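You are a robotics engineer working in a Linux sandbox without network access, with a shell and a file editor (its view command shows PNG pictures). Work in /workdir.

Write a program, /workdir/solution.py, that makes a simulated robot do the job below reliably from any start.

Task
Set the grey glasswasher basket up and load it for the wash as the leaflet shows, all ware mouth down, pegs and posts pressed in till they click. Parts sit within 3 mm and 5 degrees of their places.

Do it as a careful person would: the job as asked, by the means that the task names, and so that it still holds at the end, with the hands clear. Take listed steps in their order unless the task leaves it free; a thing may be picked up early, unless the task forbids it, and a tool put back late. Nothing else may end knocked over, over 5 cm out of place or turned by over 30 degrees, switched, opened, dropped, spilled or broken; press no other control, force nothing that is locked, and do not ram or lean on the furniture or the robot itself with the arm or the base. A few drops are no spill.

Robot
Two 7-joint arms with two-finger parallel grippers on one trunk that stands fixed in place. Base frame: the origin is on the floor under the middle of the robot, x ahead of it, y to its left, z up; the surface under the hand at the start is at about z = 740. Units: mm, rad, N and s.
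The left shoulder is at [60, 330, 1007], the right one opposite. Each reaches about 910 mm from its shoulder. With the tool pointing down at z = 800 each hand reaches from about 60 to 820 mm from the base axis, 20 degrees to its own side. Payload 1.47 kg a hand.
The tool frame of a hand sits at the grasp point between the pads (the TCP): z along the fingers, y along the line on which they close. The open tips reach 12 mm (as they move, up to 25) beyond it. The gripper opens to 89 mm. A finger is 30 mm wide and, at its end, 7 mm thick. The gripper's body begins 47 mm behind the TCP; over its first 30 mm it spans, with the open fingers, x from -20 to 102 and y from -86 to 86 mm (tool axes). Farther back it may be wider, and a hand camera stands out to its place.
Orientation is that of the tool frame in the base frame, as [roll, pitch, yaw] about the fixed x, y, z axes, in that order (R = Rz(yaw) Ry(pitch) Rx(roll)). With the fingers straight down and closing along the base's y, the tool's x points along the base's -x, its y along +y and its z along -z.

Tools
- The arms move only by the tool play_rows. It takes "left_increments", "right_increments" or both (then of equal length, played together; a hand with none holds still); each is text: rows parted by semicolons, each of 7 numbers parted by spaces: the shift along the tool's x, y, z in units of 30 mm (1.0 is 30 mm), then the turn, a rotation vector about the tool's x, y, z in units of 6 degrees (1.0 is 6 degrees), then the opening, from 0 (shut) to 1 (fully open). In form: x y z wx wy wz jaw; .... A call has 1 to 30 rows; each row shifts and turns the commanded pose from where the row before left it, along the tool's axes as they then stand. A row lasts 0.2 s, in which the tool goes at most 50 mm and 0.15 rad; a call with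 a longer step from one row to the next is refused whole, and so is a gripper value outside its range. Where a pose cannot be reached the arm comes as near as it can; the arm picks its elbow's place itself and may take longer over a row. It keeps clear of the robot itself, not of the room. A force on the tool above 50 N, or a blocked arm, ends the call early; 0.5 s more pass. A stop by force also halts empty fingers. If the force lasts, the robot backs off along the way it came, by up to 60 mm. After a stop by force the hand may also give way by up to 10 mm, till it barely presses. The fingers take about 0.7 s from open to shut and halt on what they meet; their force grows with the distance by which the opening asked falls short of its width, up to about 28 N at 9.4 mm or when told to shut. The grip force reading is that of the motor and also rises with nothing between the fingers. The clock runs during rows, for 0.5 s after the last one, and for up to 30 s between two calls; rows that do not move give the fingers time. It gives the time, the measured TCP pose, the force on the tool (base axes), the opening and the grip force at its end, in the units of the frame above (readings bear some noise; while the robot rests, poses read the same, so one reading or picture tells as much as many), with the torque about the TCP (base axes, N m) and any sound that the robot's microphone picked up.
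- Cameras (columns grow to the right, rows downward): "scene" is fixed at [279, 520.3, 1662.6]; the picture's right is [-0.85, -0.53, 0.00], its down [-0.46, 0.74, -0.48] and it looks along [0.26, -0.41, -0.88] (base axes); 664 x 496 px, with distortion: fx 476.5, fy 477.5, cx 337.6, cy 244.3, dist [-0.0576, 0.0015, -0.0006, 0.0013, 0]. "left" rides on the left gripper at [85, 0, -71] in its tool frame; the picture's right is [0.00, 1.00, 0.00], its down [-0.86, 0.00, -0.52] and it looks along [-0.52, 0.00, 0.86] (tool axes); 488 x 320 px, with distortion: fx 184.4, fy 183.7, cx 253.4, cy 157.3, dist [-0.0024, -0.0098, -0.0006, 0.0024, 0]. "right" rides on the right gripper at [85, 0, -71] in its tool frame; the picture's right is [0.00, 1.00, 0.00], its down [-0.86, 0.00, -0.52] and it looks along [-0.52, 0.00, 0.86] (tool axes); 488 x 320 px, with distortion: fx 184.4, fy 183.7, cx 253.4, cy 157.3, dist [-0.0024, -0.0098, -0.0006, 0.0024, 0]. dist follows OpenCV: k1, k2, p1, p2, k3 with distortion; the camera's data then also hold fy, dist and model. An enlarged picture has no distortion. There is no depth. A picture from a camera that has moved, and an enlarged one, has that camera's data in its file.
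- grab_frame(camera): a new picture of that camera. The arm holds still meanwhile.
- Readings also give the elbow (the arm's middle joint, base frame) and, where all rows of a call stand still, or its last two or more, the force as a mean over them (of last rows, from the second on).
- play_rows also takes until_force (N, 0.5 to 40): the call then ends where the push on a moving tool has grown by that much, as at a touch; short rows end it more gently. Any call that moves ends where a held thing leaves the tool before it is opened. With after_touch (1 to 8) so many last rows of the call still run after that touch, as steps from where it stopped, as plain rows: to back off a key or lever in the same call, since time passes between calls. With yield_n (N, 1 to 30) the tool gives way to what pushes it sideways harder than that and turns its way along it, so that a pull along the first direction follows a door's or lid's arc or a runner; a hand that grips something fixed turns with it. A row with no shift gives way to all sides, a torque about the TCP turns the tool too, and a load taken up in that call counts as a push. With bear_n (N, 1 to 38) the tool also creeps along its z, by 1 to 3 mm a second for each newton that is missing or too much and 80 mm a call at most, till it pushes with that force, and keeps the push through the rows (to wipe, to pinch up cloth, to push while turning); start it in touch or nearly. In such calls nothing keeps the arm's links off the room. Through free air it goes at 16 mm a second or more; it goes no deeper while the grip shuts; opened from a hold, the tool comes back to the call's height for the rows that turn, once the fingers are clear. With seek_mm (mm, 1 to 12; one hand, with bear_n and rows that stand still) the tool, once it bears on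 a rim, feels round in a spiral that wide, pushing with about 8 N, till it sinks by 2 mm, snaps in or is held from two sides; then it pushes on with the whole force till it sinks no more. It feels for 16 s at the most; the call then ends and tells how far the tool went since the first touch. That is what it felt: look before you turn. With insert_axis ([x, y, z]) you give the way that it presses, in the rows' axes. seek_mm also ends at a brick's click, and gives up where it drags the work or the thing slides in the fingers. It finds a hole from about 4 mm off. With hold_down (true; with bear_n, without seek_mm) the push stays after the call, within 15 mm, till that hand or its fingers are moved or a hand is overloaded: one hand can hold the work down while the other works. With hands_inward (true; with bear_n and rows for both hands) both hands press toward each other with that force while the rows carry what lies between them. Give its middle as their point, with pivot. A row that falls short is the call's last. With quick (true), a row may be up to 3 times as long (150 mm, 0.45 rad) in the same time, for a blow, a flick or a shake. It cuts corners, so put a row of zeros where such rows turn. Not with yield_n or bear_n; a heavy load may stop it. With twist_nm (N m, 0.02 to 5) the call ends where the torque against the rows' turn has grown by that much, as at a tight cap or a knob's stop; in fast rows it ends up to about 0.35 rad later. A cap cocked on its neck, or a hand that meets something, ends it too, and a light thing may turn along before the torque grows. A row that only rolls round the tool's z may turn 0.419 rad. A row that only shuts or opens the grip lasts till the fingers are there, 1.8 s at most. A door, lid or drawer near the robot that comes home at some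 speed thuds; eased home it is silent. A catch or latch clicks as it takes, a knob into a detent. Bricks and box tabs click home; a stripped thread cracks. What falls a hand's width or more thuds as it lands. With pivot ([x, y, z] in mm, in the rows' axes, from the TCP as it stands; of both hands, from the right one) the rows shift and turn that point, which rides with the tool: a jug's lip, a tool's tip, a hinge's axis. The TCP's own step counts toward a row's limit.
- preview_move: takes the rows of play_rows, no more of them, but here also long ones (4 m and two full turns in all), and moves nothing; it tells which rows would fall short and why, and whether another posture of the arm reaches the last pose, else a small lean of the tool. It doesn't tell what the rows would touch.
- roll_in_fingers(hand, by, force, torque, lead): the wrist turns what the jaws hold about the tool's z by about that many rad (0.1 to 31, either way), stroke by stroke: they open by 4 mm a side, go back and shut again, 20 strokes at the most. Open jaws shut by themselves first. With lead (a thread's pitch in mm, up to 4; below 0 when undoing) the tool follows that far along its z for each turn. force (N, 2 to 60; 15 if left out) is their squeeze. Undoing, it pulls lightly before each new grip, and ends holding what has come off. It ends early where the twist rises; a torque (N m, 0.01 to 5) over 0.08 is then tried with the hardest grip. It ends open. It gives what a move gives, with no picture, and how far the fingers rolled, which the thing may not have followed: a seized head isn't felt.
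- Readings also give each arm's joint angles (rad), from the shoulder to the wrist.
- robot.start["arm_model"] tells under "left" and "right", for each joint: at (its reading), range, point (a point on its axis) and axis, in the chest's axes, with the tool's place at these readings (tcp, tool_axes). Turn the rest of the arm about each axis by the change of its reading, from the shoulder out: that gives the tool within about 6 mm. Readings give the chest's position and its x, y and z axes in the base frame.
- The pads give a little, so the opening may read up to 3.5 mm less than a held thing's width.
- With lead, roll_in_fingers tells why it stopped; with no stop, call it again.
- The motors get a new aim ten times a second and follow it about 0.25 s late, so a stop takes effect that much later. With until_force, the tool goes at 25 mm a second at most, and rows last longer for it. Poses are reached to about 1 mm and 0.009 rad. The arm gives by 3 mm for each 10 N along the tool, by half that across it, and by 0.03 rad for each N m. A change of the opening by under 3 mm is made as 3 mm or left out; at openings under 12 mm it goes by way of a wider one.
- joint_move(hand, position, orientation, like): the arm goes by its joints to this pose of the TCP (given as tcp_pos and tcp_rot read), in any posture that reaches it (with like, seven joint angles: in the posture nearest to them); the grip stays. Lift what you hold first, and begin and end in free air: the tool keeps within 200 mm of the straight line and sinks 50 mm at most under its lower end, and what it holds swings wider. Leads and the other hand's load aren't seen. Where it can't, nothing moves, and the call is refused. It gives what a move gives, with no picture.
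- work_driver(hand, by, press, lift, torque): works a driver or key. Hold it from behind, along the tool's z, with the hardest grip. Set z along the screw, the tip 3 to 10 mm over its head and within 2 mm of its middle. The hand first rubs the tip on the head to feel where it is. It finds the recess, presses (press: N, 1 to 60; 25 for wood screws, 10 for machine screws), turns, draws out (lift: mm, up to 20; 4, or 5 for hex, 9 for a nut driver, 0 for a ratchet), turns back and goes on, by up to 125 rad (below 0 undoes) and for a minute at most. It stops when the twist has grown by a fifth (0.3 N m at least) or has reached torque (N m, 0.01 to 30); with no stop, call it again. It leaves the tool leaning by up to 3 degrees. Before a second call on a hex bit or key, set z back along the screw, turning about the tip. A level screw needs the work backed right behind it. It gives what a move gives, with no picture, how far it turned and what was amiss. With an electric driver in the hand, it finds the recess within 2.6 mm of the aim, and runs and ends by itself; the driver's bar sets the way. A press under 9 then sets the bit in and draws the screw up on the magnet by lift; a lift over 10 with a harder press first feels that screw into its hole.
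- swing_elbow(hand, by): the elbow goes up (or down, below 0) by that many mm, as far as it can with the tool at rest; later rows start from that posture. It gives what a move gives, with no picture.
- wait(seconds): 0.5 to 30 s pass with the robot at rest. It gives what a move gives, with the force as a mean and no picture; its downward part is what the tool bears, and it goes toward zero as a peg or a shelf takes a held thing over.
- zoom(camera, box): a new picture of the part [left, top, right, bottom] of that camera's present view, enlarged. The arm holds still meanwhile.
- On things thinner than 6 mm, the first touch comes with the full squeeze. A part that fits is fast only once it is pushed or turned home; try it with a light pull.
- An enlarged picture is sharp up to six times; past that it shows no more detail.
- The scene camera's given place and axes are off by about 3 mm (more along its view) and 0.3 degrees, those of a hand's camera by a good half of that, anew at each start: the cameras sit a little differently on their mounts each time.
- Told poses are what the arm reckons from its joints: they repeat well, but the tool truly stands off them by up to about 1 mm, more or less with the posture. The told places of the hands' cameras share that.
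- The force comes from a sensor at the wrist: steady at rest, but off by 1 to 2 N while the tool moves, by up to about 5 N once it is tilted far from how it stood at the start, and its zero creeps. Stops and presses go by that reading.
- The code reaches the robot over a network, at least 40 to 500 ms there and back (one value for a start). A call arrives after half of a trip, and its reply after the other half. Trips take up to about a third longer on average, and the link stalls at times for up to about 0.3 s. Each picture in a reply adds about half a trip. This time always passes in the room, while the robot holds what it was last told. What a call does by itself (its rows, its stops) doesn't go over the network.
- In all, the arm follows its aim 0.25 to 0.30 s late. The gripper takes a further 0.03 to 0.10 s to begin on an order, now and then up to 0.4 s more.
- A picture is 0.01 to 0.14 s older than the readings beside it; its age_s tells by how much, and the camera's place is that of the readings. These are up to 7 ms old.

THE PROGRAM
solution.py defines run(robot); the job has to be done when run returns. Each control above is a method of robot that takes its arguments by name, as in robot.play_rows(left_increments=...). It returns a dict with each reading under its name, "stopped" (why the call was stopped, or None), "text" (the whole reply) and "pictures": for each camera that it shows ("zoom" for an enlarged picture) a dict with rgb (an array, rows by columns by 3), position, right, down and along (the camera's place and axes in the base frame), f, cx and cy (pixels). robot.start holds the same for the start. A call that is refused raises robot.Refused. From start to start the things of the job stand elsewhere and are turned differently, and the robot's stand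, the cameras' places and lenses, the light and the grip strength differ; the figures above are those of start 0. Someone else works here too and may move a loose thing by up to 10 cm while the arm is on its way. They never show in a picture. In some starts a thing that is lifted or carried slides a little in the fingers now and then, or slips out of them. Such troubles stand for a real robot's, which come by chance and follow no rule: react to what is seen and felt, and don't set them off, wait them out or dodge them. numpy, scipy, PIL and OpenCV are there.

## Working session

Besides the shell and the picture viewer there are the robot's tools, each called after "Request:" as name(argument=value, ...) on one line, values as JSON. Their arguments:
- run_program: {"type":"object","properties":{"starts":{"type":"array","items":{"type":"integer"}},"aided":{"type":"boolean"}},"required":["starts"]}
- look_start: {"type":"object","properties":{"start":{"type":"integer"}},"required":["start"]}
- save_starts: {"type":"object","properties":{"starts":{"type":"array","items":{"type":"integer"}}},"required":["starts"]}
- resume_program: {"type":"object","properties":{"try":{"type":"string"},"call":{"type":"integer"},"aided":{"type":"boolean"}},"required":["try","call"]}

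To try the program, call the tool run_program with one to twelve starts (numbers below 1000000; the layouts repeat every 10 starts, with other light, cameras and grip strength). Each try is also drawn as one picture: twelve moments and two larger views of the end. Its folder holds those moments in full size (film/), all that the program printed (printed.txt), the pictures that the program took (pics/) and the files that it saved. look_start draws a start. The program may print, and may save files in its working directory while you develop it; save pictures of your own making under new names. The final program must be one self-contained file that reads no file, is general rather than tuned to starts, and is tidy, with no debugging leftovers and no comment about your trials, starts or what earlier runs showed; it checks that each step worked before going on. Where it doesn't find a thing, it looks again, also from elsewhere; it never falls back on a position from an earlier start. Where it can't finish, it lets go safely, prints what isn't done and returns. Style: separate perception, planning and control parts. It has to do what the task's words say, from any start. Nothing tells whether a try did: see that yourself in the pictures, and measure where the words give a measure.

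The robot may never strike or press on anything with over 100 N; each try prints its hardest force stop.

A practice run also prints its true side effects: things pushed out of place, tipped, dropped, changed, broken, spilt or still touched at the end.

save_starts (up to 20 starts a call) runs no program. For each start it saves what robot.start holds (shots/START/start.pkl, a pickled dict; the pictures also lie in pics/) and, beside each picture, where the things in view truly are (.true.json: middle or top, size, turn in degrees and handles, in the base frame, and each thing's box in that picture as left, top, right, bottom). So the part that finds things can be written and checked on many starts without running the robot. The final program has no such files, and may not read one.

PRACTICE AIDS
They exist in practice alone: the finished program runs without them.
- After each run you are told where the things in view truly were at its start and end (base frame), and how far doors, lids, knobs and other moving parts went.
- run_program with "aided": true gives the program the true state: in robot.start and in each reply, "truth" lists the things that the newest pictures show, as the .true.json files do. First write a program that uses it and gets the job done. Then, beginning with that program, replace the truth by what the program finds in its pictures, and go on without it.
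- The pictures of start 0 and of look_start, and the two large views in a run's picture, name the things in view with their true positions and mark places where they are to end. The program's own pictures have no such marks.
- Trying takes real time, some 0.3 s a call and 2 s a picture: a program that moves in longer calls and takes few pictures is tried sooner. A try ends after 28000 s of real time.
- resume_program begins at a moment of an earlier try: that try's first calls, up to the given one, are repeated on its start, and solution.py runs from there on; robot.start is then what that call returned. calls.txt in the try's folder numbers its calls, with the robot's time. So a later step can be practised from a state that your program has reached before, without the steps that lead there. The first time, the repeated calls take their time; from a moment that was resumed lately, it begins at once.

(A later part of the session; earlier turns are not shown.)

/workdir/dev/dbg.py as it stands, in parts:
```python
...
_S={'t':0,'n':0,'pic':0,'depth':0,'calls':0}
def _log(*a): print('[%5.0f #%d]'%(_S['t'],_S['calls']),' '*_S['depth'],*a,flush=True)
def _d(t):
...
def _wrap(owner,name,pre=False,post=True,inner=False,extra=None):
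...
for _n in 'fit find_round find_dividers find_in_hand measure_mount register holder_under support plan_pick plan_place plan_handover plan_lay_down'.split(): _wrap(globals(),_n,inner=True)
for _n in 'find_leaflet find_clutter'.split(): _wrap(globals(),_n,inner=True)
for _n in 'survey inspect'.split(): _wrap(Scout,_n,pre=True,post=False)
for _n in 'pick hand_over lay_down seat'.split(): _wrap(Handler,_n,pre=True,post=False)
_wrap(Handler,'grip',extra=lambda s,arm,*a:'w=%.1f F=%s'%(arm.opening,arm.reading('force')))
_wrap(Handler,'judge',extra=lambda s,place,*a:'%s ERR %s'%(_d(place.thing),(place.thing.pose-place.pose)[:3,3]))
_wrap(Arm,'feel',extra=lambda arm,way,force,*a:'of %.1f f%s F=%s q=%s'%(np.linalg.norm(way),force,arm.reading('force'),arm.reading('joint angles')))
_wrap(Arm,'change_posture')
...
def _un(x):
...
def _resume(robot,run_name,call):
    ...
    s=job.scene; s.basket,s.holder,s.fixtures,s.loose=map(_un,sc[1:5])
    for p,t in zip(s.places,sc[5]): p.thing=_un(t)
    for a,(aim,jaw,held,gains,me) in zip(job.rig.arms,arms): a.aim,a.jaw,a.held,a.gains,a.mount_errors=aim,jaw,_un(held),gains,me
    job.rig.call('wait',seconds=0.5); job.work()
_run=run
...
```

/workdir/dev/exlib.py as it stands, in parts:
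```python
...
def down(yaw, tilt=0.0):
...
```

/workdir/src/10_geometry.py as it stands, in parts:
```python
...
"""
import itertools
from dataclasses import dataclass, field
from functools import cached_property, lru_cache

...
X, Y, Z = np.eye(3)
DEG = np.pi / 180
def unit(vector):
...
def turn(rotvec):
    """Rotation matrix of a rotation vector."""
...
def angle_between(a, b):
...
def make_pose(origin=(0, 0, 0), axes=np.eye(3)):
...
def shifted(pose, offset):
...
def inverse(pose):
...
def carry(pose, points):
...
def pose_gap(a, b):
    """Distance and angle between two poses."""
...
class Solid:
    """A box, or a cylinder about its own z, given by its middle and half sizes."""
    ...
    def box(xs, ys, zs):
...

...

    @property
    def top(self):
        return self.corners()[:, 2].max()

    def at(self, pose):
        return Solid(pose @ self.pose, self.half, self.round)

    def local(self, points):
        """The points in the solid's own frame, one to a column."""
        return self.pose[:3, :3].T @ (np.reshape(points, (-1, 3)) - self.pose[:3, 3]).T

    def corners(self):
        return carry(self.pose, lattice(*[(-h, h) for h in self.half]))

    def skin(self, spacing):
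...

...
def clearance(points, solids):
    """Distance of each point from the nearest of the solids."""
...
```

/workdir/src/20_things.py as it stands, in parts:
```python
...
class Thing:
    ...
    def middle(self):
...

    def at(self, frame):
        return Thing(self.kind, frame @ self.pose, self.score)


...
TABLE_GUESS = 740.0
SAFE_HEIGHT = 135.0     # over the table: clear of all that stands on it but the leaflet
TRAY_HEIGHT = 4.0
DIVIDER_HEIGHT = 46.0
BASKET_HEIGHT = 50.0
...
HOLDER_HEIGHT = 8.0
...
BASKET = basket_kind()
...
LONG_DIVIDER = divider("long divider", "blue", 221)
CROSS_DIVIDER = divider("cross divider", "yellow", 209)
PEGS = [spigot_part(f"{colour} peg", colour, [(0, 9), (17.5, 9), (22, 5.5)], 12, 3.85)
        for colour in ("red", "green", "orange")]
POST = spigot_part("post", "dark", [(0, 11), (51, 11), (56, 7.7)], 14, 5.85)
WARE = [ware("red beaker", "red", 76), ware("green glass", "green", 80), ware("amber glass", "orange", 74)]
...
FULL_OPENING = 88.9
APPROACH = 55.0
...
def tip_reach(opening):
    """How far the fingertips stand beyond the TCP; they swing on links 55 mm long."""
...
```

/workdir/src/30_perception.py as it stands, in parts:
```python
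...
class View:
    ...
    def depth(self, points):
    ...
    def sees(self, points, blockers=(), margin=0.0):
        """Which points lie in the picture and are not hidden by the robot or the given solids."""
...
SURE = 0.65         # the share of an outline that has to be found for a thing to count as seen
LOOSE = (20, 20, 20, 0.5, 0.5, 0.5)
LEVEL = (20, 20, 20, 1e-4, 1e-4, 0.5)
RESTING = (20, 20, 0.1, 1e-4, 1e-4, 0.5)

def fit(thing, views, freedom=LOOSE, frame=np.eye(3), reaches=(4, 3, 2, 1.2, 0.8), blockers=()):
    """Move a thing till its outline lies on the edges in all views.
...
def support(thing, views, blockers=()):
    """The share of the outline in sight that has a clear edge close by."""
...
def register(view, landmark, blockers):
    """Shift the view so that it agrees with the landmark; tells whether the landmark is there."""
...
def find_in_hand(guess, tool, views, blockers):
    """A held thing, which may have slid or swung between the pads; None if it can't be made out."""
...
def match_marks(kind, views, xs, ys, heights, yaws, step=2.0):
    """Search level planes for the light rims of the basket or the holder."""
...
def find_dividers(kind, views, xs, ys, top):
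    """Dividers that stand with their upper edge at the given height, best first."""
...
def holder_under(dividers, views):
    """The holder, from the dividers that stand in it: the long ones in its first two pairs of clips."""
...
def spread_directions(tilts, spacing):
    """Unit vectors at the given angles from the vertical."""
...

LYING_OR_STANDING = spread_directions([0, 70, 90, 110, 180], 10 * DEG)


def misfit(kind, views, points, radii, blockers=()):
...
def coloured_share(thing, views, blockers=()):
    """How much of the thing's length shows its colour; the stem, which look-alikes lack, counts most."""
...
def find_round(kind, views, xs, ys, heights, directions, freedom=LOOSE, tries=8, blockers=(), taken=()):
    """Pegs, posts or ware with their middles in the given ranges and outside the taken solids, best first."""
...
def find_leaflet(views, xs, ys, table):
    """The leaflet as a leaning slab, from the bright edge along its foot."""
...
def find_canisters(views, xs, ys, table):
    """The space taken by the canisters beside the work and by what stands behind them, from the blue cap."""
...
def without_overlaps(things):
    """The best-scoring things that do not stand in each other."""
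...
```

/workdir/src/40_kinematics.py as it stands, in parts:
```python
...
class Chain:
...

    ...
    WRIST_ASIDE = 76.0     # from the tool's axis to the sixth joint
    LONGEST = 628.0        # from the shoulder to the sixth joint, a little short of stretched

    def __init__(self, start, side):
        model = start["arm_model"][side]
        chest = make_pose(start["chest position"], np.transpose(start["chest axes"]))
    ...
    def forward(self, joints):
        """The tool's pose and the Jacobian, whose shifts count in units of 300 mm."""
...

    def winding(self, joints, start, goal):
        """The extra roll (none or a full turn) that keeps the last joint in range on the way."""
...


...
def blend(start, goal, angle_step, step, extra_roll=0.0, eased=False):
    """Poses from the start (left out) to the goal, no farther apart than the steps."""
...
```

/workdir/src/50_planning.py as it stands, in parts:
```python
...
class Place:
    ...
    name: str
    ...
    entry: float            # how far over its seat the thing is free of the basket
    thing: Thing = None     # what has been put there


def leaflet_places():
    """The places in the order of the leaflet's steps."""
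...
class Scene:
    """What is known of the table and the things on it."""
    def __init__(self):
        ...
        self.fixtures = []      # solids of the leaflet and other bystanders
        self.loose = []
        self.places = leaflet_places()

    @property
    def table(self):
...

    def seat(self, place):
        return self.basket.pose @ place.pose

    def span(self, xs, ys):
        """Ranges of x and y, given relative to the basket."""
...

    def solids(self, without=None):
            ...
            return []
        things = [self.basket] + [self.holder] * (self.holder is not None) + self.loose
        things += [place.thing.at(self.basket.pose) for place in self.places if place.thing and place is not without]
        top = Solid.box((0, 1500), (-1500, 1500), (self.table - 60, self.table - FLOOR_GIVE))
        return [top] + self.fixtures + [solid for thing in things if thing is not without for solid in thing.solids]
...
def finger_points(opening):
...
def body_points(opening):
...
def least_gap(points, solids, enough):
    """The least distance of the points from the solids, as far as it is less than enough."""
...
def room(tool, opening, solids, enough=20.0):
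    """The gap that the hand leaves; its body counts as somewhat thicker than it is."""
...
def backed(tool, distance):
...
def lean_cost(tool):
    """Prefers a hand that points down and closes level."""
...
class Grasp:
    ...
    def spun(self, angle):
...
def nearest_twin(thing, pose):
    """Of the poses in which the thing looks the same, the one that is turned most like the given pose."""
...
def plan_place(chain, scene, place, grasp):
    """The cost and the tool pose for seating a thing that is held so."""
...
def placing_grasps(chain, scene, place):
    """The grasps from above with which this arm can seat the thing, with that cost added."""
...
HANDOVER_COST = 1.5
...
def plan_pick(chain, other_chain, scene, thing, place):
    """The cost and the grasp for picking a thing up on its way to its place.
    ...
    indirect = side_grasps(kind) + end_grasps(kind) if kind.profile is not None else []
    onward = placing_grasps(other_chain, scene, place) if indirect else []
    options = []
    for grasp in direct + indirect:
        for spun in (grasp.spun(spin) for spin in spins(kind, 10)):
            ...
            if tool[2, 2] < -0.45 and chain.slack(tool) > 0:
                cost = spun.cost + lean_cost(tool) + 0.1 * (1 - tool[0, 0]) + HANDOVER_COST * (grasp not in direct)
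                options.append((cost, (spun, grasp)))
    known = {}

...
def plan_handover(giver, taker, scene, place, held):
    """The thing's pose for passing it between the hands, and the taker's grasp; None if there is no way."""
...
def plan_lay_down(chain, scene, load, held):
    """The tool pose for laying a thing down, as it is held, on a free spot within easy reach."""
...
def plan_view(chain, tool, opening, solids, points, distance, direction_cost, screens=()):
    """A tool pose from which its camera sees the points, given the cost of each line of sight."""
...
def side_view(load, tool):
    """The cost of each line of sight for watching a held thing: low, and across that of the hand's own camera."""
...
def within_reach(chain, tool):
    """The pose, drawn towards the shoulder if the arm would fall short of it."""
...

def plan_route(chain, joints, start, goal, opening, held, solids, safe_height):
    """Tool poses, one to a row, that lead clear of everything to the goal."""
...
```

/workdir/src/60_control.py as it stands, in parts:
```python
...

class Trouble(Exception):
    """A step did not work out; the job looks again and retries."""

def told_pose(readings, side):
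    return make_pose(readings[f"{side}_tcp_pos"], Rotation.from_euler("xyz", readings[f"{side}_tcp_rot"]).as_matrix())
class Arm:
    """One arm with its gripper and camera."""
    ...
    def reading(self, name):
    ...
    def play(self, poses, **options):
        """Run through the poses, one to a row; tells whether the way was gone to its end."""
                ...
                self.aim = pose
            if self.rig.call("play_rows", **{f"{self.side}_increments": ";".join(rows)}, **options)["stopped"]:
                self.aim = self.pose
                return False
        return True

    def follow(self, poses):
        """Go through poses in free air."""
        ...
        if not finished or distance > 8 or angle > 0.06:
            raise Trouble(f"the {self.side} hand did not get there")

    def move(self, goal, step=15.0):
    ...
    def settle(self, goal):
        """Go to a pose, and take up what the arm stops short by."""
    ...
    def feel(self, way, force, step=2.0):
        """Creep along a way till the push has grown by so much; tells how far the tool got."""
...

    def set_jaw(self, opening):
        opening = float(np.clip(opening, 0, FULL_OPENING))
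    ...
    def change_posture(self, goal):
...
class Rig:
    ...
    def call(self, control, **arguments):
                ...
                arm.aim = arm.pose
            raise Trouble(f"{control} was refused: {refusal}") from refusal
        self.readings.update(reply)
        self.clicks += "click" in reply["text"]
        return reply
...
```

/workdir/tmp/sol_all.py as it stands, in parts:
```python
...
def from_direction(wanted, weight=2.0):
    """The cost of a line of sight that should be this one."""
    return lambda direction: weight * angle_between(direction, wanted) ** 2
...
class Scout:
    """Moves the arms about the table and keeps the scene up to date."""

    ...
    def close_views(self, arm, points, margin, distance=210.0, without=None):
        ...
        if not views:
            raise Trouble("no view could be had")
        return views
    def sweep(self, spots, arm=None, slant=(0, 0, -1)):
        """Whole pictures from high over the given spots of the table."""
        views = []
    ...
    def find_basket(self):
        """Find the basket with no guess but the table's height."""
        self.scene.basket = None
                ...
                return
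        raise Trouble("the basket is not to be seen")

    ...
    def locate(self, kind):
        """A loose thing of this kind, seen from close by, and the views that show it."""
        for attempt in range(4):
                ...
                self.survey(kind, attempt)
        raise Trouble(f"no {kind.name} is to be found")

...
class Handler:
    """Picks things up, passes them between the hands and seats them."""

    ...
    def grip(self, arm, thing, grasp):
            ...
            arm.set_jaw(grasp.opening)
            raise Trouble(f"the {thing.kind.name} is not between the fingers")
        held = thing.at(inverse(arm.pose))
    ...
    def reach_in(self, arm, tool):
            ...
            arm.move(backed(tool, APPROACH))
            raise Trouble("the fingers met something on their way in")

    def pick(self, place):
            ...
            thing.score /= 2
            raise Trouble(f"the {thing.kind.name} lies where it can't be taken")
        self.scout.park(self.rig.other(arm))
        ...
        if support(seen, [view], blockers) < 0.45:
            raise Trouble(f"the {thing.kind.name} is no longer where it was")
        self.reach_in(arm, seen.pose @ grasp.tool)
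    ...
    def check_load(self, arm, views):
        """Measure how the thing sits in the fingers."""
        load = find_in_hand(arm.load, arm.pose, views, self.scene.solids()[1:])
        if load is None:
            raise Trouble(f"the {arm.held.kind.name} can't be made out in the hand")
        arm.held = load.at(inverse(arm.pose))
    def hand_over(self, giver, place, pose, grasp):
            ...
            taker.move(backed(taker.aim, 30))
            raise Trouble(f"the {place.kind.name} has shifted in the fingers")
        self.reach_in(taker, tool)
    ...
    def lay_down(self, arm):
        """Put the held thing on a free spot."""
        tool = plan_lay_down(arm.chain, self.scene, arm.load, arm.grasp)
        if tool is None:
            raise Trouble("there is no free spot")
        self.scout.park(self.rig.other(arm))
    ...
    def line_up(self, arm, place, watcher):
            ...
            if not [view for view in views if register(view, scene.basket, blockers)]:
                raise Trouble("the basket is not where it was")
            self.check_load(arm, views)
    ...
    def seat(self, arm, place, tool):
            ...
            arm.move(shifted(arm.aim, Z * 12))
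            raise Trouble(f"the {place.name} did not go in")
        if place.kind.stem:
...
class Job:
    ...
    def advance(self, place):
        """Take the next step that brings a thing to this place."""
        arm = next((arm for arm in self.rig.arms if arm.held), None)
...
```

View /workdir/tmp/a.png

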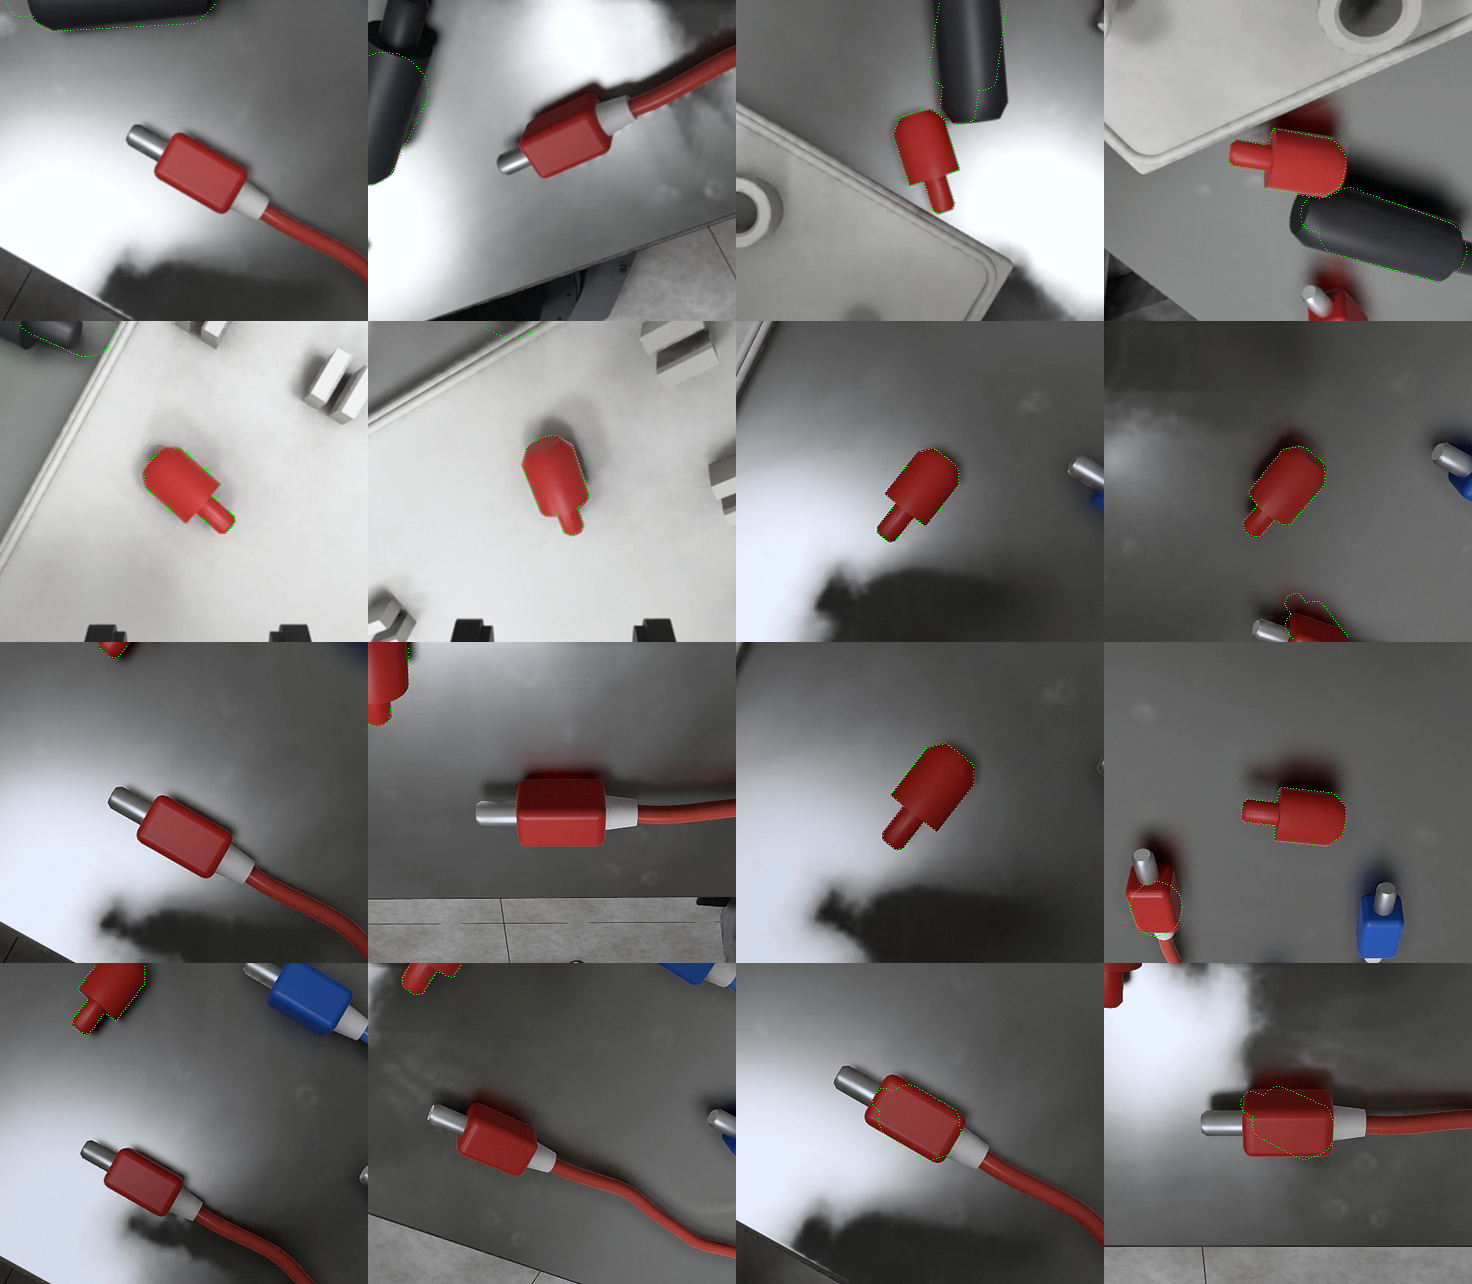

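```bash
cd /workdir && grep -h "register" runs/013_start*/printed.txt | awk '{print $(NF)}' | sort | uniq -c; python - <<'EOF'
def sub(path,old,new):
    s=open(path).read(); assert s.count(old)==1,(path,old,s.count(old)); open(path,'w').write(s.replace(old,new))
k='src/40_kinematics.py'
sub(k,'''    LONGEST = 628.0        # from the shoulder to the sixth joint, a little short of stretched
''','''    LONGEST = 628.0        # from the shoulder to the sixth joint, a little short of stretched
    JOINT_STIFFNESS = np.array([1500, 1500, 1000, 1000, 1000, 800, 800])    # N m to a rad
    TOOL_GIVE = np.array([0.15, 0.15, 0.3])                                 # mm to a N, along the tool's axes
''')
sub(k,'''    def winding(self''','''    def give(self, joints, force):
        """The shift and the turn by which the tool gives way to a force."""
        pose, jacobian = self.forward(joints)
        motion = jacobian @ (0.3 * force @ jacobian[:3] / self.JOINT_STIFFNESS)
        return 300 * motion[:3] + pose[:3, :3] @ (self.TOOL_GIVE * (force @ pose[:3, :3])), motion[3:]

    def winding(self''')

p='src/30_perception.py'
sub(p,'''LYING_OR_STANDING = spread_directions([0, 70, 90, 110, 180], 10 * DEG)
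''','''LYING_OR_STANDING = spread_directions([0, 70, 90, 110, 180], 10 * DEG)
ANY_DIRECTION = spread_directions(range(0, 181, 15), 17 * DEG)
''')

p='src/50_planning.py'
sub(p,'''        self.loose = []
        self.places = leaflet_places()
''','''        self.loose = []
        self.places = leaflet_places()
        self.setbacks = []      # where a look or a grasp came to nothing: the spot, and the tool's pose if any
''')
sub(p,'''    def span(self, xs, ys):''','''    def missing(self, kind):
        return sum(place.kind is kind and not place.thing for place in self.places)

    def forget(self, things):
        self.loose = [thing for thing in self.loose if thing not in things]

    def promise(self, thing):
        """How well worth while it is to go for this thing."""
        return thing.score - 0.3 * sum(np.linalg.norm(spot - thing.middle) < 25 for spot, _ in self.setbacks)

    def variant(self, without=(), loaded=False):
        """The scene as it would be without some loose things, or with all the ware in the basket."""
        scene = copy.copy(self)
        scene.forget(without)
        scene.places = [replace(place, thing=Thing(place.kind, place.pose)) if loaded and place.kind in WARE else place
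                        for place in self.places]
        return scene

    def span(self, xs, ys):''')
sub(p,'''        things = [self.basket] + [self.holder] * (self.holder is not None) + self.loose
''','''        things = [self.basket] + [self.holder] * (self.holder is not None)
        things += [thing for thing in self.loose if thing.score > SURE]
''')
sub(p,'''                cost = spun.cost + lean_cost(tool) + 0.1 * (1 - tool[0, 0]) + HANDOVER_COST * (grasp not in direct)
''','''                cost = spun.cost + lean_cost(tool) + 0.1 * (1 - tool[0, 0]) + HANDOVER_COST * (grasp not in direct)
                cost += 2 * sum(distance < 7 and angle < 0.4 for distance, angle in (pose_gap(tool, t) for t in failed))
''')
sub(p,'''    onward = placing_grasps(other_chain, scene, place) if indirect else []
''','''    onward = placing_grasps(other_chain, scene, place) if indirect else []
    failed = [tool for spot, tool in scene.setbacks if tool is not None and np.linalg.norm(spot - thing.middle) < 15]
''')
s=open(p).read()
a=s.index('def plan_route(')
s=s[:a]+'''def plan_route(chain, joints, start, goal, opening, held, solids, table):
    """Tool poses, one to a row, that lead clear of everything to the goal: up, across and down."""
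    cargo = np.vstack([solid.skin(8) for solid in held.solids]) if held else finger_points(round(opening))
    extent = np.vstack([cargo, body_points(round(opening))])

    def gap(tool):
        return least_gap(carry(tool, cargo), solids, room(tool, opening, solids, 15))

    def lifted(tool, height):
        return shifted(tool, Z * max(0.0, height - carry(tool, extent)[:, 2].min()))

    def route(height, drawn_back):
        first, last = (shifted(tool, -drawn_back * tool[:3, 2] * (1, 1, 0)) for tool in (start, goal))
        corners = [start, first, lifted(first, height), lifted(last, height), last, goal]
        poses = []
        for leg, (a, b) in enumerate(zip(corners, corners[1:])):
            if leg == 2:
                poses += [lifted(pose, height) for pose in blend(a, b, 0.14, 38, extra_roll, eased=True)]
            elif pose_gap(a, b)[0] > 1:
                poses += blend(a, b, 0.14, 30, eased=True)
        return [within_reach(chain, pose) for pose in poses[:-1]] + [goal]

    wanted = min(gap(start), gap(goal)) - 2
    extra_roll = chain.winding(joints, start, goal)
    distance, angle = pose_gap(start, goal)
    heights = [-np.inf] if distance + 60 * (angle + abs(extra_roll)) < 130 else []
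    heights += [table + (CARRYING_HEIGHT if held else SAFE_HEIGHT) + 35 * k for k in range(5)]
    best = (-np.inf, None)
    for drawn_back, height in itertools.product((0, 90, 180), heights):
        poses = route(height, drawn_back)
        least = min(gap(pose) for pose in poses)
        if least > best[0]:
            best = (least, poses)
        if least >= wanted:
            break
    return best[1]


'''
open(p,'w').write(s)
sub('src/20_things.py','TRAY_HEIGHT = 4.0\n','CARRYING_HEIGHT = 104.0\nTRAY_HEIGHT = 4.0\n')
sub('src/10_geometry.py','import itertools\nfrom dataclasses import dataclass, field\n','import copy\nimport itertools\nfrom dataclasses import dataclass, field, replace\n')
sub('src/10_geometry.py','''    def local(self, points):''','''    def grown(self, margin):
        return Solid(self.pose, self.half + margin, self.round)

    def local(self, points):''')
sub('src/20_things.py','''    def at(self, frame):
        return Thing(self.kind, frame @ self.pose, self.score)
''','''    @property
    def corners(self):
        return np.vstack([solid.corners() for solid in self.solids])

    def skin(self, spacing):
        return np.vstack([solid.skin(spacing) for solid in self.solids])

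    def at(self, frame):
        return Thing(self.kind, frame @ self.pose, self.score)


def solids_of(things):
    return [solid for thing in things for solid in thing.solids]
''')

c='src/60_control.py'
sub(c,'''def told_pose(''','''class Blocked(Trouble):
    """An arm could not go where it was sent."""


class Astray(Trouble):
    """A thing has slipped from the fingers or has been moved; it was last known to be here."""

    def __init__(self, message, thing):
        super().__init__(f"the {thing.kind.name} {message}")
        self.thing = thing


def told_pose(''')
sub(c,'''            if self.rig.call("play_rows", **{f"{self.side}_increments": ";".join(rows)}, **options)["stopped"]:
                self.aim = self.pose
                return False
        return True
''','''            stopped = self.rig.call("play_rows", **{f"{self.side}_increments": ";".join(rows)}, **options)["stopped"]
            if stopped:
                self.aim = self.pose
            self.check_grip(stopped or "")
            if stopped:
                return False
        return True

    def check_grip(self, stopped=""):
        if self.held and (self.opening < EMPTY_GRIP or "left the tool" in stopped):
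            load, self.held = self.load, None
            raise Astray("has slipped from the fingers", load)
''')
sub(c,'raise Trouble(f"the {self.side} hand did not get there")','raise Blocked(f"the {self.side} hand did not get there")')
sub(c,'raise Trouble(f"{control} was refused','raise Blocked(f"{control} was refused')
sub(c,'''    def set_jaw(self''','''    def press(self, depth, most):
        """Push straight down, harder step by step, till something clicks or has sunk by the depth.

        The aim leads the tool by what the arm gives, so the push has no sideways
        part that would drag the basket. Returns how far the tool sank.
        """
        clicks, zero, top = self.rig.clicks, self.reading("force"), self.pose[2, 3]
        start, full = self.aim, 0
        for _ in range(12):
            force = self.reading("force") - zero
            full += force[2] > most - 2.5
            if self.rig.clicks > clicks or top - self.pose[2, 3] > depth or full == 2:
                break
            shift, spin = self.chain.give(self.reading("joint angles"), force - Z * min(force[2] + 10, most))
            goal = make_pose(self.aim[:3, 3] + shift, turn(spin) @ self.aim[:3, :3])
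            if not self.play(blend(self.aim, goal, 1, 3) + [goal]):
                break
        sunk = top - self.pose[2, 3]
        self.play(blend(self.aim, make_pose(self.pose[:3, 3], start[:3, :3]), 1, 8))
        return sunk

    def set_jaw(self''')
sub(c,'''self.clicks += "click" in reply["text"]''','''heard = reply["text"].partition("heard:")[2]
        self.clicks += "snap" in heard or "click" in heard''')
sub(c,'''class Trouble(Exception):''','''EMPTY_GRIP = 0.4


class Trouble(Exception):''')
EOF
cat > src/65_skills.py <<'EOF'
# =============================================================================
# Control: looking and moving about the table
# =============================================================================

PLAIN = 0.8     # the share of its outline that a peg or post has to show from close by
PARTS_SIDE = [(-130, 40), (-130, -180), (-130, -400), (130, -400), (170, -180), (170, 40)]
WARE_SIDE = [(60, 200), (60, 360), (-110, 360), (-110, 200)]


def from_direction(wanted, weight=2.0):
    """The cost of a line of sight that should be this one."""
    return lambda direction: weight * angle_between(direction, wanted) ** 2


def across(views, target, angle=45 * DEG):
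    """The cost of a line of sight that should cross those of the given views, and come from above."""
    def cost(direction):
        crossing = sum((angle_between(direction, target - view.eye) - angle) ** 2 for view in views)
        return 4 * crossing + 0.7 * angle_between(direction, -Z) ** 2
    return cost


def around(point, reach):
    return np.add(point[0], (-reach, reach)), np.add(point[1], (-reach, reach))


class Scout:
    """Moves the arms about the table and keeps the scene up to date."""

    def __init__(self, rig, scene):
        self.rig, self.scene = rig, scene

    def obstacles(self, arm):
        other = self.rig.other(arm)
        return self.scene.solids() + other.solids + (other.load.solids if other.held else [])

    def travel(self, arm, goal):
        solids = self.obstacles(arm) + [solid.grown(25) for solid in self.rig.other(arm).solids[-3:]]
        table = self.scene.table if self.scene.basket else TABLE_GUESS
        arm.follow(plan_route(arm.chain, arm.reading("joint angles"), arm.aim, goal, arm.opening, arm.held,
                              solids, table))

    def park(self, arm):
        if pose_gap(arm.pose, arm.rest)[0] > 5:
            self.travel(arm, arm.rest)
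        if np.abs(arm.reading("joint angles")[[0, 2, 4]]).max() > 1.0 and not arm.held:
            arm.change_posture(arm.rest)

    def free_arm(self, point):
        """The empty hand that is nearer to the point."""
        return min(self.rig.arms, key=lambda arm: (bool(arm.held), np.linalg.norm(arm.chain.shoulder - point)))

    def go_to_view(self, arm, points, distance, direction_cost, without=None):
        screens = [solid for solid in self.scene.solids(without)[1:] + self.rig.other(arm).solids
                   if solid.distance(points).min() < distance]
        pose = plan_view(arm.chain, arm.pose, arm.opening, self.obstacles(arm), points, distance, direction_cost,
                         screens)
        if pose is not None:
            self.travel(arm, pose)
        return pose is not None

    def close_views(self, points, margin, distance, without=None, count=2, arm=None):
        """Enlarged views of the points, from different sides."""
        arm = arm or self.free_arm(points.mean(0))
        self.park(self.rig.other(arm))
        arm.set_jaw(FULL_OPENING)
        views = []
        for _ in range(count):
            cost = across(views, points.mean(0)) if views else from_direction((0.3, 0, -1))
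            if self.go_to_view(arm, points, distance, cost, without):
                views.append(arm.look(points, margin))
        if not views:
            raise Trouble("no view could be had")
        return views

    def sweep(self, spots):
        """Whole pictures from high over the given spots of the table."""
        views = []
        for spot in spots:
            arm = self.free_arm(spot)
            self.park(self.rig.other(arm))
            arm.set_jaw(FULL_OPENING)
            if self.go_to_view(arm, spot[None], 340, from_direction(-Z, 4)):
                arm.calibrate()
                views.append(arm.look())
        return views

    # --- The basket ---

    def find_basket(self):
        """Find the basket with no guess but the table's height."""
        for spot in ((580, 50), (560, 250), (560, -150), (700, 50)):
            views = self.sweep([np.array([*spot, TABLE_GUESS])])
            if views:
                basket = match_marks(BASKET, views, np.add(spot[0], (-170, 170)), np.add(spot[1], (-250, 250)),
                                     TABLE_GUESS + BASKET_HEIGHT + np.arange(-24, 25, 8), np.arange(-30, 31, 2) * DEG)
                if self.measure_basket(basket, views, 0.45) and self.check_basket():
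                    return
        raise Trouble("the basket is not to be seen")

    def check_basket(self):
        """Measure the basket from close by; tells whether it is about where it was thought to be."""
        basket = self.scene.basket
        return self.measure_basket(basket, self.close_views(carry(basket.pose, BASKET.marks[0][::20]), 20, 290), 0.6)

    def measure_basket(self, basket, views, least_score):
        for reaches in ((9, 7, 5, 4), (3, 2, 1.2, 0.8)):
            load = [place.thing.at(basket.pose) for place in self.scene.places if place.thing]
            basket = fit(basket, views, LEVEL, reaches=reaches, blockers=solids_of(load + self.scene.loose))
        if basket.score > least_score:
            self.scene.basket = basket
        return basket.score > least_score

    # --- Loose things ---

    def survey(self, kinds, attempt=0):
        """Look over the table for these kinds; later attempts look farther afield and from elsewhere."""
        scene = self.scene
        own_side, other_side = (WARE_SIDE, PARTS_SIDE) if kinds[0] in WARE else (PARTS_SIDE, WARE_SIDE)
        offsets = np.add(own_side + other_side * (attempt > 0), [(0, 0), (-45, 60), (45, -60)][attempt % 3])
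        views = self.sweep([scene.basket.pose[:3, 3] + (x, y, -BASKET_HEIGHT) for x, y in offsets])
        area = scene.span((-250, 340), (-560, 560) if attempt else (130, 520) if kinds[0] in WARE else (-560, 135))
        if not scene.fixtures and own_side is PARTS_SIDE:
            scene.fixtures = find_leaflet(views, *scene.span((130, 400), (-450, 350)), scene.table)
            scene.fixtures += find_canisters(views, *scene.span((-100, 300), (-680, -460)), scene.table)
        self.note(kinds, views, *area, anyhow=attempt > 0)

    def look_round(self, thing):
        """Look for a thing near where it was last known to be."""
        scene = self.scene
        scene.forget([thing])
        spot = np.array([*thing.middle[:2], scene.table + 30])
        self.note([thing.kind], self.close_views(spot[None], 150, 300, count=3), *around(spot, 135), anyhow=True)

    def note(self, kinds, views, xs, ys, anyhow):
        """Replace what is known of these kinds in an area by what the views show."""
        scene = self.scene
        scene.forget([thing for thing in scene.loose if thing.kind in kinds
                      and xs[0] < thing.middle[0] < xs[1] and ys[0] < thing.middle[1] < ys[1]])
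        for kind in kinds:
            if scene.missing(kind):
                dividers = [thing for thing in scene.loose if thing.kind in DIVIDERS]
                if kind.stem and dividers and scene.holder is None:
                    scene.holder = holder_under(dividers, views)
                scene.loose += self.search(kind, views, xs, ys, anyhow)
        for thing in scene.loose:
            if thing.kind in kinds and thing.kind in WARE:
                thing.score = max(thing.score, support(thing, views, scene.solids(thing)[1:]))

    def search(self, kind, views, xs, ys, anyhow=False):
        """Things of a kind in an area, as they are wont to lie, or else anyhow."""
        scene, table = self.scene, self.scene.table
        if kind in DIVIDERS:
            found = find_dividers(kind, views, xs, ys, table + HOLDER_HEIGHT + DIVIDER_HEIGHT)
            return [thing for thing in found if clearance(thing.middle, [scene.inside]) > 0]
        tries = 3 + 3 * scene.missing(kind)
        others = scene.placed + [thing for thing in scene.loose if not thing.kind.stem and thing.score > SURE]
        blockers = solids_of(others + [scene.basket]) + (scene.holder.solids[1:] if scene.holder else [])
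        taken = blockers + scene.fixtures
        if kind in WARE:
            found = find_round(kind, views, xs, ys, [table + TRAY_HEIGHT + kind.height / 2], Z[None], UPRIGHT, tries,
                               blockers, taken + [scene.inside])
        else:
            heights = table + np.r_[kind.radius + np.array([0, 7, 15]), [50] * (kind is POST)]
            found = find_round(kind, views, xs, ys, heights, LYING_OR_STANDING, LOOSE, tries, blockers,
                               taken + [scene.inside])
        if anyhow:
            heights = table + np.arange(0.9 * kind.radius, 2 * kind.radius + 85, 0.6 * kind.radius)
            found += find_round(kind, views, xs, ys, heights, ANY_DIRECTION, LOOSE, tries, blockers,
                                taken + solids_of(thing for thing in found if thing.score > PLAIN))
        return without_overlaps(found)

    def inspect(self, hint):
        """Look closely at a thing; returns it as it is now, or None if it is not there, and the views."""
        scene, kind = self.scene, hint.kind
        views = self.close_views(hint.skin(25), 50 if kind.stem else 15, 200 if kind.stem else 250, hint)
        scene.forget([hint])
        if kind.stem:
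            self.note_neighbours(hint, views)
        freedom = LOOSE if kind.stem else (20, 20, 4, 0.05, 0.05, 0.2)
        seen = fit(hint, views, freedom, hint.pose[:3, :3], (7, 5, 3, 2, 1.2, 0.8),
                   [solid for solid in scene.solids()[1:] if solid.distance(hint.middle) > 0])
        if kind.stem:
            seen.score *= coloured_share(seen, views, scene.solids()[1:] if hint.score < SURE else ())
        if seen.score > (PLAIN if kind.stem else SURE):
            scene.loose.append(seen)
        rivals = [thing for thing in scene.loose if thing.kind is kind and np.linalg.norm(thing.middle - hint.middle) < 18]
        best = max(rivals, key=lambda thing: thing.score, default=None)
        scene.forget([thing for thing in rivals if thing is not best])
        return best, views

    def note_neighbours(self, hint, views):
        """Measure the holder and the small parts that the views show whole."""
        scene = self.scene

        def in_sight(thing):
            return min(view.sees(thing.corners).mean() for view in views) > 0.7

        near = [thing for thing in scene.loose if thing.kind.stem and in_sight(thing)]
        if scene.holder and clearance(hint.middle, scene.holder.solids[1:]) < 45:
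            scene.holder = fit(scene.holder, views, (1.5, 1.5, 0.1, 1e-4, 1e-4, 0.005), reaches=(3, 2, 1.2, 0.8),
                               blockers=solids_of(near + [hint]))
        found = [thing for kind in PEGS + [POST] if scene.missing(kind)
                 for thing in self.search(kind, views, *around(hint.middle, 60))
                 if thing.score > PLAIN and in_sight(thing)]
        scene.forget([thing for thing in scene.loose if thing.kind.stem and (
            thing in near and thing.score < PLAIN or clearance(thing.middle, solids_of(found)) < 0)])
        scene.loose += found

    def locate(self, kind):
        """A loose thing of this kind, seen from close by, and the views that show it."""
        scene = self.scene
        for attempt in range(4):
            for _ in range(8):
                hint = max((thing for thing in scene.loose if thing.kind is kind), key=scene.promise, default=None)
                if hint is None or scene.promise(hint) < (0.6, 0.5, 0.3, -np.inf)[attempt]:
                    break
                thing, views = self.inspect(hint)
                if thing:
                    return thing, views
                scene.setbacks.append((hint.middle, None))
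                if hint.score > SURE and not kind.stem:
                    self.look_round(hint)
            if attempt < 3:
                self.survey([kind], attempt)
        raise Trouble(f"no {kind.name} is to be found")


# =============================================================================
# Control: handling things
# =============================================================================

class Handler:
    """Picks things up, passes them between the hands and seats them."""

    def __init__(self, rig, scene, scout):
        self.rig, self.scene, self.scout = rig, scene, scout

    def take(self, arm, thing, tool, grasp):
        """Bring the open hand to a grasp, feeling its way over the last stretch, and close it."""
        arm.settle(backed(tool, 30))
        if arm.feel(30 * tool[:3, 2], 4) < 27:
            arm.move(backed(tool, APPROACH))
            raise Trouble("the fingers met something on their way in")
        arm.set_jaw(0)
        if not max(grasp.width - 5, EMPTY_GRIP) < arm.opening < grasp.width + 2.5:
            arm.set_jaw(grasp.opening)
            arm.move(backed(tool, APPROACH))
            raise Trouble(f"the {thing.kind.name} is not between the fingers")
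        arm.held = thing.at(inverse(arm.pose))

    def best_pick(self, scene, thing, place):
        """The cost, the grasp and the arm for picking a thing up."""
        plans = [(*plan_pick(arm.chain, self.rig.other(arm).chain, scene, thing, place), arm) for arm in self.rig.arms]
        return min(plans, key=lambda plan: plan[0])

    def pick(self, thing, views, grasp, arm):
        scene = self.scene
        self.scout.park(self.rig.other(arm))
        arm.set_jaw(grasp.opening)
        self.scout.travel(arm, backed(thing.pose @ grasp.tool, APPROACH))
        view, blockers = arm.look(thing.corners, 8), scene.solids(thing)[1:]
        seen = fit(thing, views + [view], (2, 2, 2, 0.03, 0.03, 0.03), reaches=(2.5, 1.5, 1), blockers=blockers)
        scene.setbacks.append((thing.middle, thing.pose @ grasp.tool))
        if support(seen, [view], blockers) < 0.45:
            raise Astray("is no longer where it was", thing)
        self.take(arm, seen, seen.pose @ grasp.tool, grasp)
        scene.setbacks.pop()
        scene.forget([thing])
        arm.feel(Z * 24, 20, 4)

    def check_load(self, arm, views):
        """Measure how the thing sits in the fingers."""
        load = find_in_hand(arm.load, arm.pose, views, self.scene.solids()[1:])
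        if load is None:
            arm.check_grip()
            raise Trouble(f"the {arm.held.kind.name} can't be made out in the hand")
        arm.held = load.at(inverse(arm.pose))

    def hand_over(self, giver, pose, grasp):
        taker, kind = self.rig.other(giver), giver.held.kind
        self.scout.park(taker)
        self.scout.travel(giver, pose @ giver.grasp.tool)
        taker.set_jaw(grasp.opening)
        self.scout.travel(taker, backed(pose @ grasp.tool, APPROACH))
        self.check_load(giver, [arm.look(giver.load.corners, 12) for arm in (giver, taker)])
        tool = nearest_twin(giver.load, pose) @ grasp.tool
        if least_gap(carry(tool, finger_points(round(grasp.width))), giver.hand_solids, 3) < 0:
            taker.move(backed(taker.aim, 30))
            raise Trouble(f"the {kind.name} has shifted in the fingers")
        self.take(taker, giver.load, tool, grasp)
        giver.held = None
        giver.set_jaw(max(giver.opening, 2 * kind.radius if kind.stem else 0) + 12)
        giver.move(backed(giver.aim, APPROACH))
        self.check_load(taker, [arm.look(taker.load.corners, 12) for arm in (giver, taker)])
        self.scout.park(giver)

    def lay_down(self, arm):
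        """Put the held thing on a free spot."""
        tool = plan_lay_down(arm.chain, self.scene, arm.load, arm.grasp)
        if tool is None:
            raise Trouble("there is no free spot")
        self.scout.park(self.rig.other(arm))
        self.scout.travel(arm, shifted(tool, Z * 25))
        arm.feel(-Z * 32, 3)
        self.scene.loose.append(Thing(arm.held.kind, arm.load.pose, 1.0))
        self.let_go(arm)

    def let_go(self, arm):
        arm.held = None
        arm.set_jaw(arm.opening + 10)
        arm.move(within_reach(arm.chain, shifted(arm.aim, Z * APPROACH)))

    def basket_views(self, lookers, points, load):
        """Views of the points, each made to agree with the basket."""
        scene = self.scene
        views = [looker.look(points, 22) for looker in lookers]
        views = [view for view in views if register(view, scene.basket, solids_of(scene.placed + load))]
        if not views:
            raise Astray("is not where it was", scene.basket)
        return views

    def line_up(self, arm, place, lookers):
        """Measure the held thing against the basket, and bring it over its seat."""
        seat = self.scene.seat(place)
        for _ in range(4):
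            points = np.vstack([arm.load.corners, seat[:3, 3] + Z * place.entry / 2])
            self.check_load(arm, self.basket_views(lookers, points, [arm.load]))
            goal = nearest_twin(Thing(place.kind, seat), arm.load.pose)
            if room(goal @ arm.grasp.tool, arm.opening, self.scene.solids(place), 2) < -1:
                raise Trouble(f"the {place.kind.name} has shifted in the fingers")
            if np.abs(arm.load.at(goal @ inverse(arm.load.pose)).corners - arm.load.corners)[:, :2].max() < 0.8:
                break
            arm.settle(shifted(goal @ arm.grasp.tool, Z * (place.entry + 8)))

    def seat(self, arm, place, tool):
        scene, watcher, kind = self.scene, self.rig.other(arm), place.kind
        self.scout.park(watcher)
        self.scout.travel(arm, shifted(tool, Z * (place.entry + 20)))
        watcher.set_jaw(FULL_OPENING)
        watching = self.scout.go_to_view(watcher, arm.load.skin(25), 200 if kind.stem else 280,
                                         side_view(arm.load, arm.pose))
        lookers = [arm, watcher] if watching else [arm]
        self.line_up(arm, place, lookers)
        clicks, left = self.rig.clicks, arm.load.pose[2, 3] - scene.seat(place)[2, 3]
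        left -= arm.feel(-Z * (left + 3), 5)
        if kind.stem and left < place.entry + 2:
            left -= arm.press(left + 1.5, 30)
        elif kind in DIVIDERS and 1 < left < place.entry - 4:
            left -= arm.press(left, 16)
        if left > (place.entry - 4 if kind.stem else 4):
            arm.feel(Z * (place.entry + 10 - left), 25, 4)
            raise Trouble(f"the {place.name} did not go in")
        place.thing = arm.load.at(inverse(scene.basket.pose))
        grasp = arm.aim
        self.let_go(arm)
        self.measure(place, lookers)
        if kind.stem and self.rig.clicks == clicks:
            self.press_home(arm, place, grasp)
            self.measure(place, lookers)
        place.clicked = self.rig.clicks > clicks

    def press_home(self, arm, place, tool):
        """Press on the top of a peg or post with the shut fingers."""
        thing = place.thing.at(self.scene.basket.pose)
        top = carry(thing.pose, Z * thing.kind.height)
        arm.set_jaw(0)
        arm.settle(make_pose(top + Z * 10 - tool[:3, 2] * tip_reach(0), tool[:3, :3]))
        arm.feel(-Z * 16, 4)
        sunk = arm.press(place.entry + 2, 41)
        place.thing.pose[2, 3] -= sunk
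        arm.move(within_reach(arm.chain, shifted(arm.aim, Z * 35)))
        arm.set_jaw(50)

    def measure(self, place, lookers):
        """Measure how a thing sits in the basket."""
        scene = self.scene
        thing = place.thing.at(scene.basket.pose)
        views = self.basket_views(lookers, thing.corners, [])
        freedom = (0.4, 3, 1, 0.03, 0.01, 0.03) if place.kind in DIVIDERS else (5, 5, 5, 0.1, 0.1, 0.1)
        seen = fit(thing, views, freedom, thing.pose[:3, :3], (6, 4, 3, 2, 1.2, 0.8), scene.solids(place)[1:])
        place.thing = seen.at(inverse(scene.basket.pose))


EOF
cat > src/70_job.py <<'EOF'
# =============================================================================
# The job
# =============================================================================

class Job:
    """Fills the leaflet's places one by one, and sets right what goes wrong on the way."""

    def __init__(self, robot):
        self.rig, self.scene = Rig(robot), Scene()
        self.scout = Scout(self.rig, self.scene)
        self.handler = Handler(self.rig, self.scene, self.scout)

    @property
    def carrier(self):
        return next((arm for arm in self.rig.arms if arm.held), None)

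    def persist(self, what, step, done, tries=14):
        """Repeat a step till it is done, recovering from trouble; tells whether it got done."""
        trouble = None
        for _ in range(tries):
            try:
                if trouble:
                    self.recover(trouble)
                trouble = None
                if done():
                    return True
                step()
            except Trouble as raised:
                print(f"{what}: {raised}")
                trouble = raised
        return done()

    def recover(self, trouble):
        if isinstance(trouble, Blocked):
            self.part_arms()
        elif isinstance(trouble, Astray) and trouble.thing.kind is BASKET:
            if not self.scout.check_basket():
                self.scout.find_basket()
        elif isinstance(trouble, Astray):
            self.scout.look_round(trouble.thing)

    def part_arms(self):
        """Get both arms to their rests, whichever of them is free to go first."""
        arms = sorted(self.rig.arms, key=lambda arm: -arm.pose[2, 3])
        for arm in arms * 2:
            try:
                self.scout.park(arm)
            except Blocked:
                away = unit((arm.pose - self.rig.other(arm).pose)[:3, 3] * (1, 1, 0))
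                arm.feel(50 * away + 25 * Z, 8, 5)

    def get_ready(self):
        for arm in self.rig.arms:
            arm.change_posture(arm.rest)
        self.scout.find_basket()
        self.scout.survey(WARE)
        self.scout.survey(DIVIDERS + PEGS + [POST])

    def advance(self, place):
        """Take the next step that brings a thing to this place."""
        arm = self.carrier
        if arm is None:
            return self.fetch(place)
        if arm.held.kind is place.kind:
            _, tool = plan_place(arm.chain, self.scene, place, arm.grasp)
            if tool is not None:
                self.handler.seat(arm, place, tool)
                return self.judge(place)
            plan = plan_handover(arm.chain, self.rig.other(arm).chain, self.scene, place, arm.grasp)
            if plan is not None:
                return self.handler.hand_over(arm, *plan)
        return self.handler.lay_down(arm)

    def fetch(self, place):
        """Pick up a thing for the place, or else a neighbour that bars the way to it."""
        scene = self.scene
        thing, views = self.scout.locate(place.kind)
        _, grasp, arm = self.handler.best_pick(scene, thing, place)
        if grasp is not None:
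            return self.handler.pick(thing, views, grasp, arm)
        scene.setbacks.append((thing.middle, None))
        for other in sorted(scene.loose, key=lambda other: np.linalg.norm(other.middle - thing.middle))[1:3]:
            if other.kind.stem and self.handler.best_pick(scene.variant([other]), thing, place)[1] is not None:
                return self.shift(other)
        raise Trouble(f"the {thing.kind.name} lies where it can't be taken")

    def shift(self, hint):
        """Move a peg or post to a free spot."""
        thing, views = self.scout.inspect(hint)
        if thing:
            _, grasp, arm = self.handler.best_pick(self.scene, thing, self.scene.next_place(thing.kind))
            if grasp is None:
                raise Trouble(f"the {thing.kind.name} lies where it can't be taken")
            self.handler.pick(thing, views, grasp, arm)
            self.handler.lay_down(arm)

    def hemmed_in_posts(self):
        """The posts that could not be reached once the ware stands in the basket."""
        scene, loaded = self.scene, self.scene.variant(loaded=True)
        return [thing for thing in scene.loose
                if thing.kind is POST and thing.score > SURE and clearance(thing.middle, [scene.inside]) < 110
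                and self.handler.best_pick(loaded, thing, loaded.next_place(POST))[1] is None]

    def judge(self, place):
        """Leave a thing that sits well; count one that does not as loose again."""
        distance, angle = place.error
        if distance > 2.4 + 0.3 * place.tries or angle > 4 * DEG:
            self.scene.loose.append(Thing(place.kind, self.scene.basket.pose @ place.thing.pose, 2.0))
            place.thing, place.tries = None, place.tries + 1
            raise Trouble(f"it sits {distance:.1f} mm and {angle / DEG:.0f} degrees off")

    def work(self):
        first_ware = self.scene.next_place(WARE[0])
        for place in self.scene.places:
            if place is first_ware:
                for post in self.hemmed_in_posts():
                    self.persist("post", lambda: self.shift(post), lambda: post not in self.scene.loose, 3)
            self.persist(place.name, lambda: self.advance(place), lambda: place.thing is not None)

    def finish(self):
        self.persist("letting go", lambda: self.handler.lay_down(self.carrier), lambda: not self.carrier, 4)
        self.persist("parking", self.part_arms, lambda: all(pose_gap(arm.pose, arm.rest)[0] < 10 for arm in self.rig.arms), 3)
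        for place in self.scene.places:
            if not place.thing:
                print(f"not done: the {place.name}")

    def run(self):
        if self.persist("looking over the table", self.get_ready, lambda: self.scene.loose, 3):
            self.work()
        self.finish()


def run(robot):
    Job(robot).run()
EOF
python - <<'EOF'
def sub(path,old,new):
    s=open(path).read(); assert s.count(old)==1,(path,old,s.count(old)); open(path,'w').write(s.replace(old,new))
p='/workdir/src/50_planning.py'
sub(p,'''    thing: Thing = None     # what has been put there
''','''    thing: Thing = None     # what has been put there, in the basket's frame
    clicked: bool = False
    tries: int = 0

    @property
    def error(self):
        """By what distance and angle the thing is off."""
        target = Thing(self.kind, nearest_twin(Thing(self.kind, self.pose), self.thing.pose))
        return float(np.linalg.norm(target.middle - self.thing.middle)), pose_gap(target.pose, self.thing.pose)[1]
''')
sub(p,'''    def seat(self, place):''','''    @property
    def inside(self):
        """The space in and over the basket."""
        return Solid.box((-114, 114), (-120, 120), (-BASKET_HEIGHT, 60)).at(self.basket.pose)

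    def seat(self, place):''')
sub(p,'''    def forget(self, things):''','''    def next_place(self, kind):
        return next((place for place in self.places if place.kind is kind and not place.thing), None)

    def forget(self, things):''')
sub('/workdir/src/20_things.py','PEGS = [','DIVIDERS = [LONG_DIVIDER, CROSS_DIVIDER]\nPEGS = [')
sub('/workdir/src/30_perception.py','RESTING = (20, 20, 0.1,','UPRIGHT = (20, 20, 2,')
p='/workdir/dev/dbg.py'
sub(p,"'find_leaflet find_clutter'","'find_leaflet find_canisters'")
sub(p,"'survey inspect'","'survey inspect look_round find_basket check_basket'")
sub(p,"'pick hand_over lay_down seat'","'pick hand_over lay_down seat press_home'")
sub(p,"_wrap(Handler,'grip',extra=lambda s,arm,*a:'w=%.1f F=%s'%(arm.opening,arm.reading('force')))","_wrap(Handler,'take',extra=lambda s,arm,*a:'w=%.1f F=%s'%(arm.opening,arm.reading('force')))")
sub(p,"_wrap(Handler,'judge',extra=lambda s,place,*a:'%s ERR %s'%(_d(place.thing),(place.thing.pose-place.pose)[:3,3]))","""_wrap(Handler,'measure',extra=lambda s,place,*a:'ERR %s %.1fmm %.1fdeg s%.2f clicks %d'%((place.thing.pose-place.pose)[:3,3],place.error[0],place.error[1]/DEG,place.thing.score,s.rig.clicks))
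_press=Arm.press
def _p(self,*a):
    _S['trace']=self; r=_press(self,*a); _S['trace']=None; return r
Arm.press=_p
_wrap(Arm,'press')""")
sub(p,"    odd=[l","    if _S.get('trace'): a=_S['trace']; _log('   . F',a.reading('force'),'z %.1f'%a.pose[2,3],'xy',a.pose[:2,3].round(1),'lead',(a.aim-a.pose)[:3,3].round(1))\n    odd=[l")
sub(p,"for p,t in zip(s.places,sc[5]): p.thing=_un(t)","for p,t in zip(s.places,sc[5]): p.thing=_un(t)\n    s.fixtures=[f for f in s.fixtures if not f.round]")
sub(p,"job.work()","globals().get('AFTER',lambda j:(j.work(),j.finish()))(job)")
EOF
cat > dev/x1.py <<'EOF'
RESUME=('013_start5',187)
def AFTER(job):
    job.advance(job.scene.places[4])
    job.handler.press_home(job.rig.left,job.scene.places[4],job.rig.left.aim)
    job.handler.measure(job.scene.places[4],job.rig.arms)
EOF
dev/build.sh dev/x1.py dev/dbg.py
```

```text
    176 True
```

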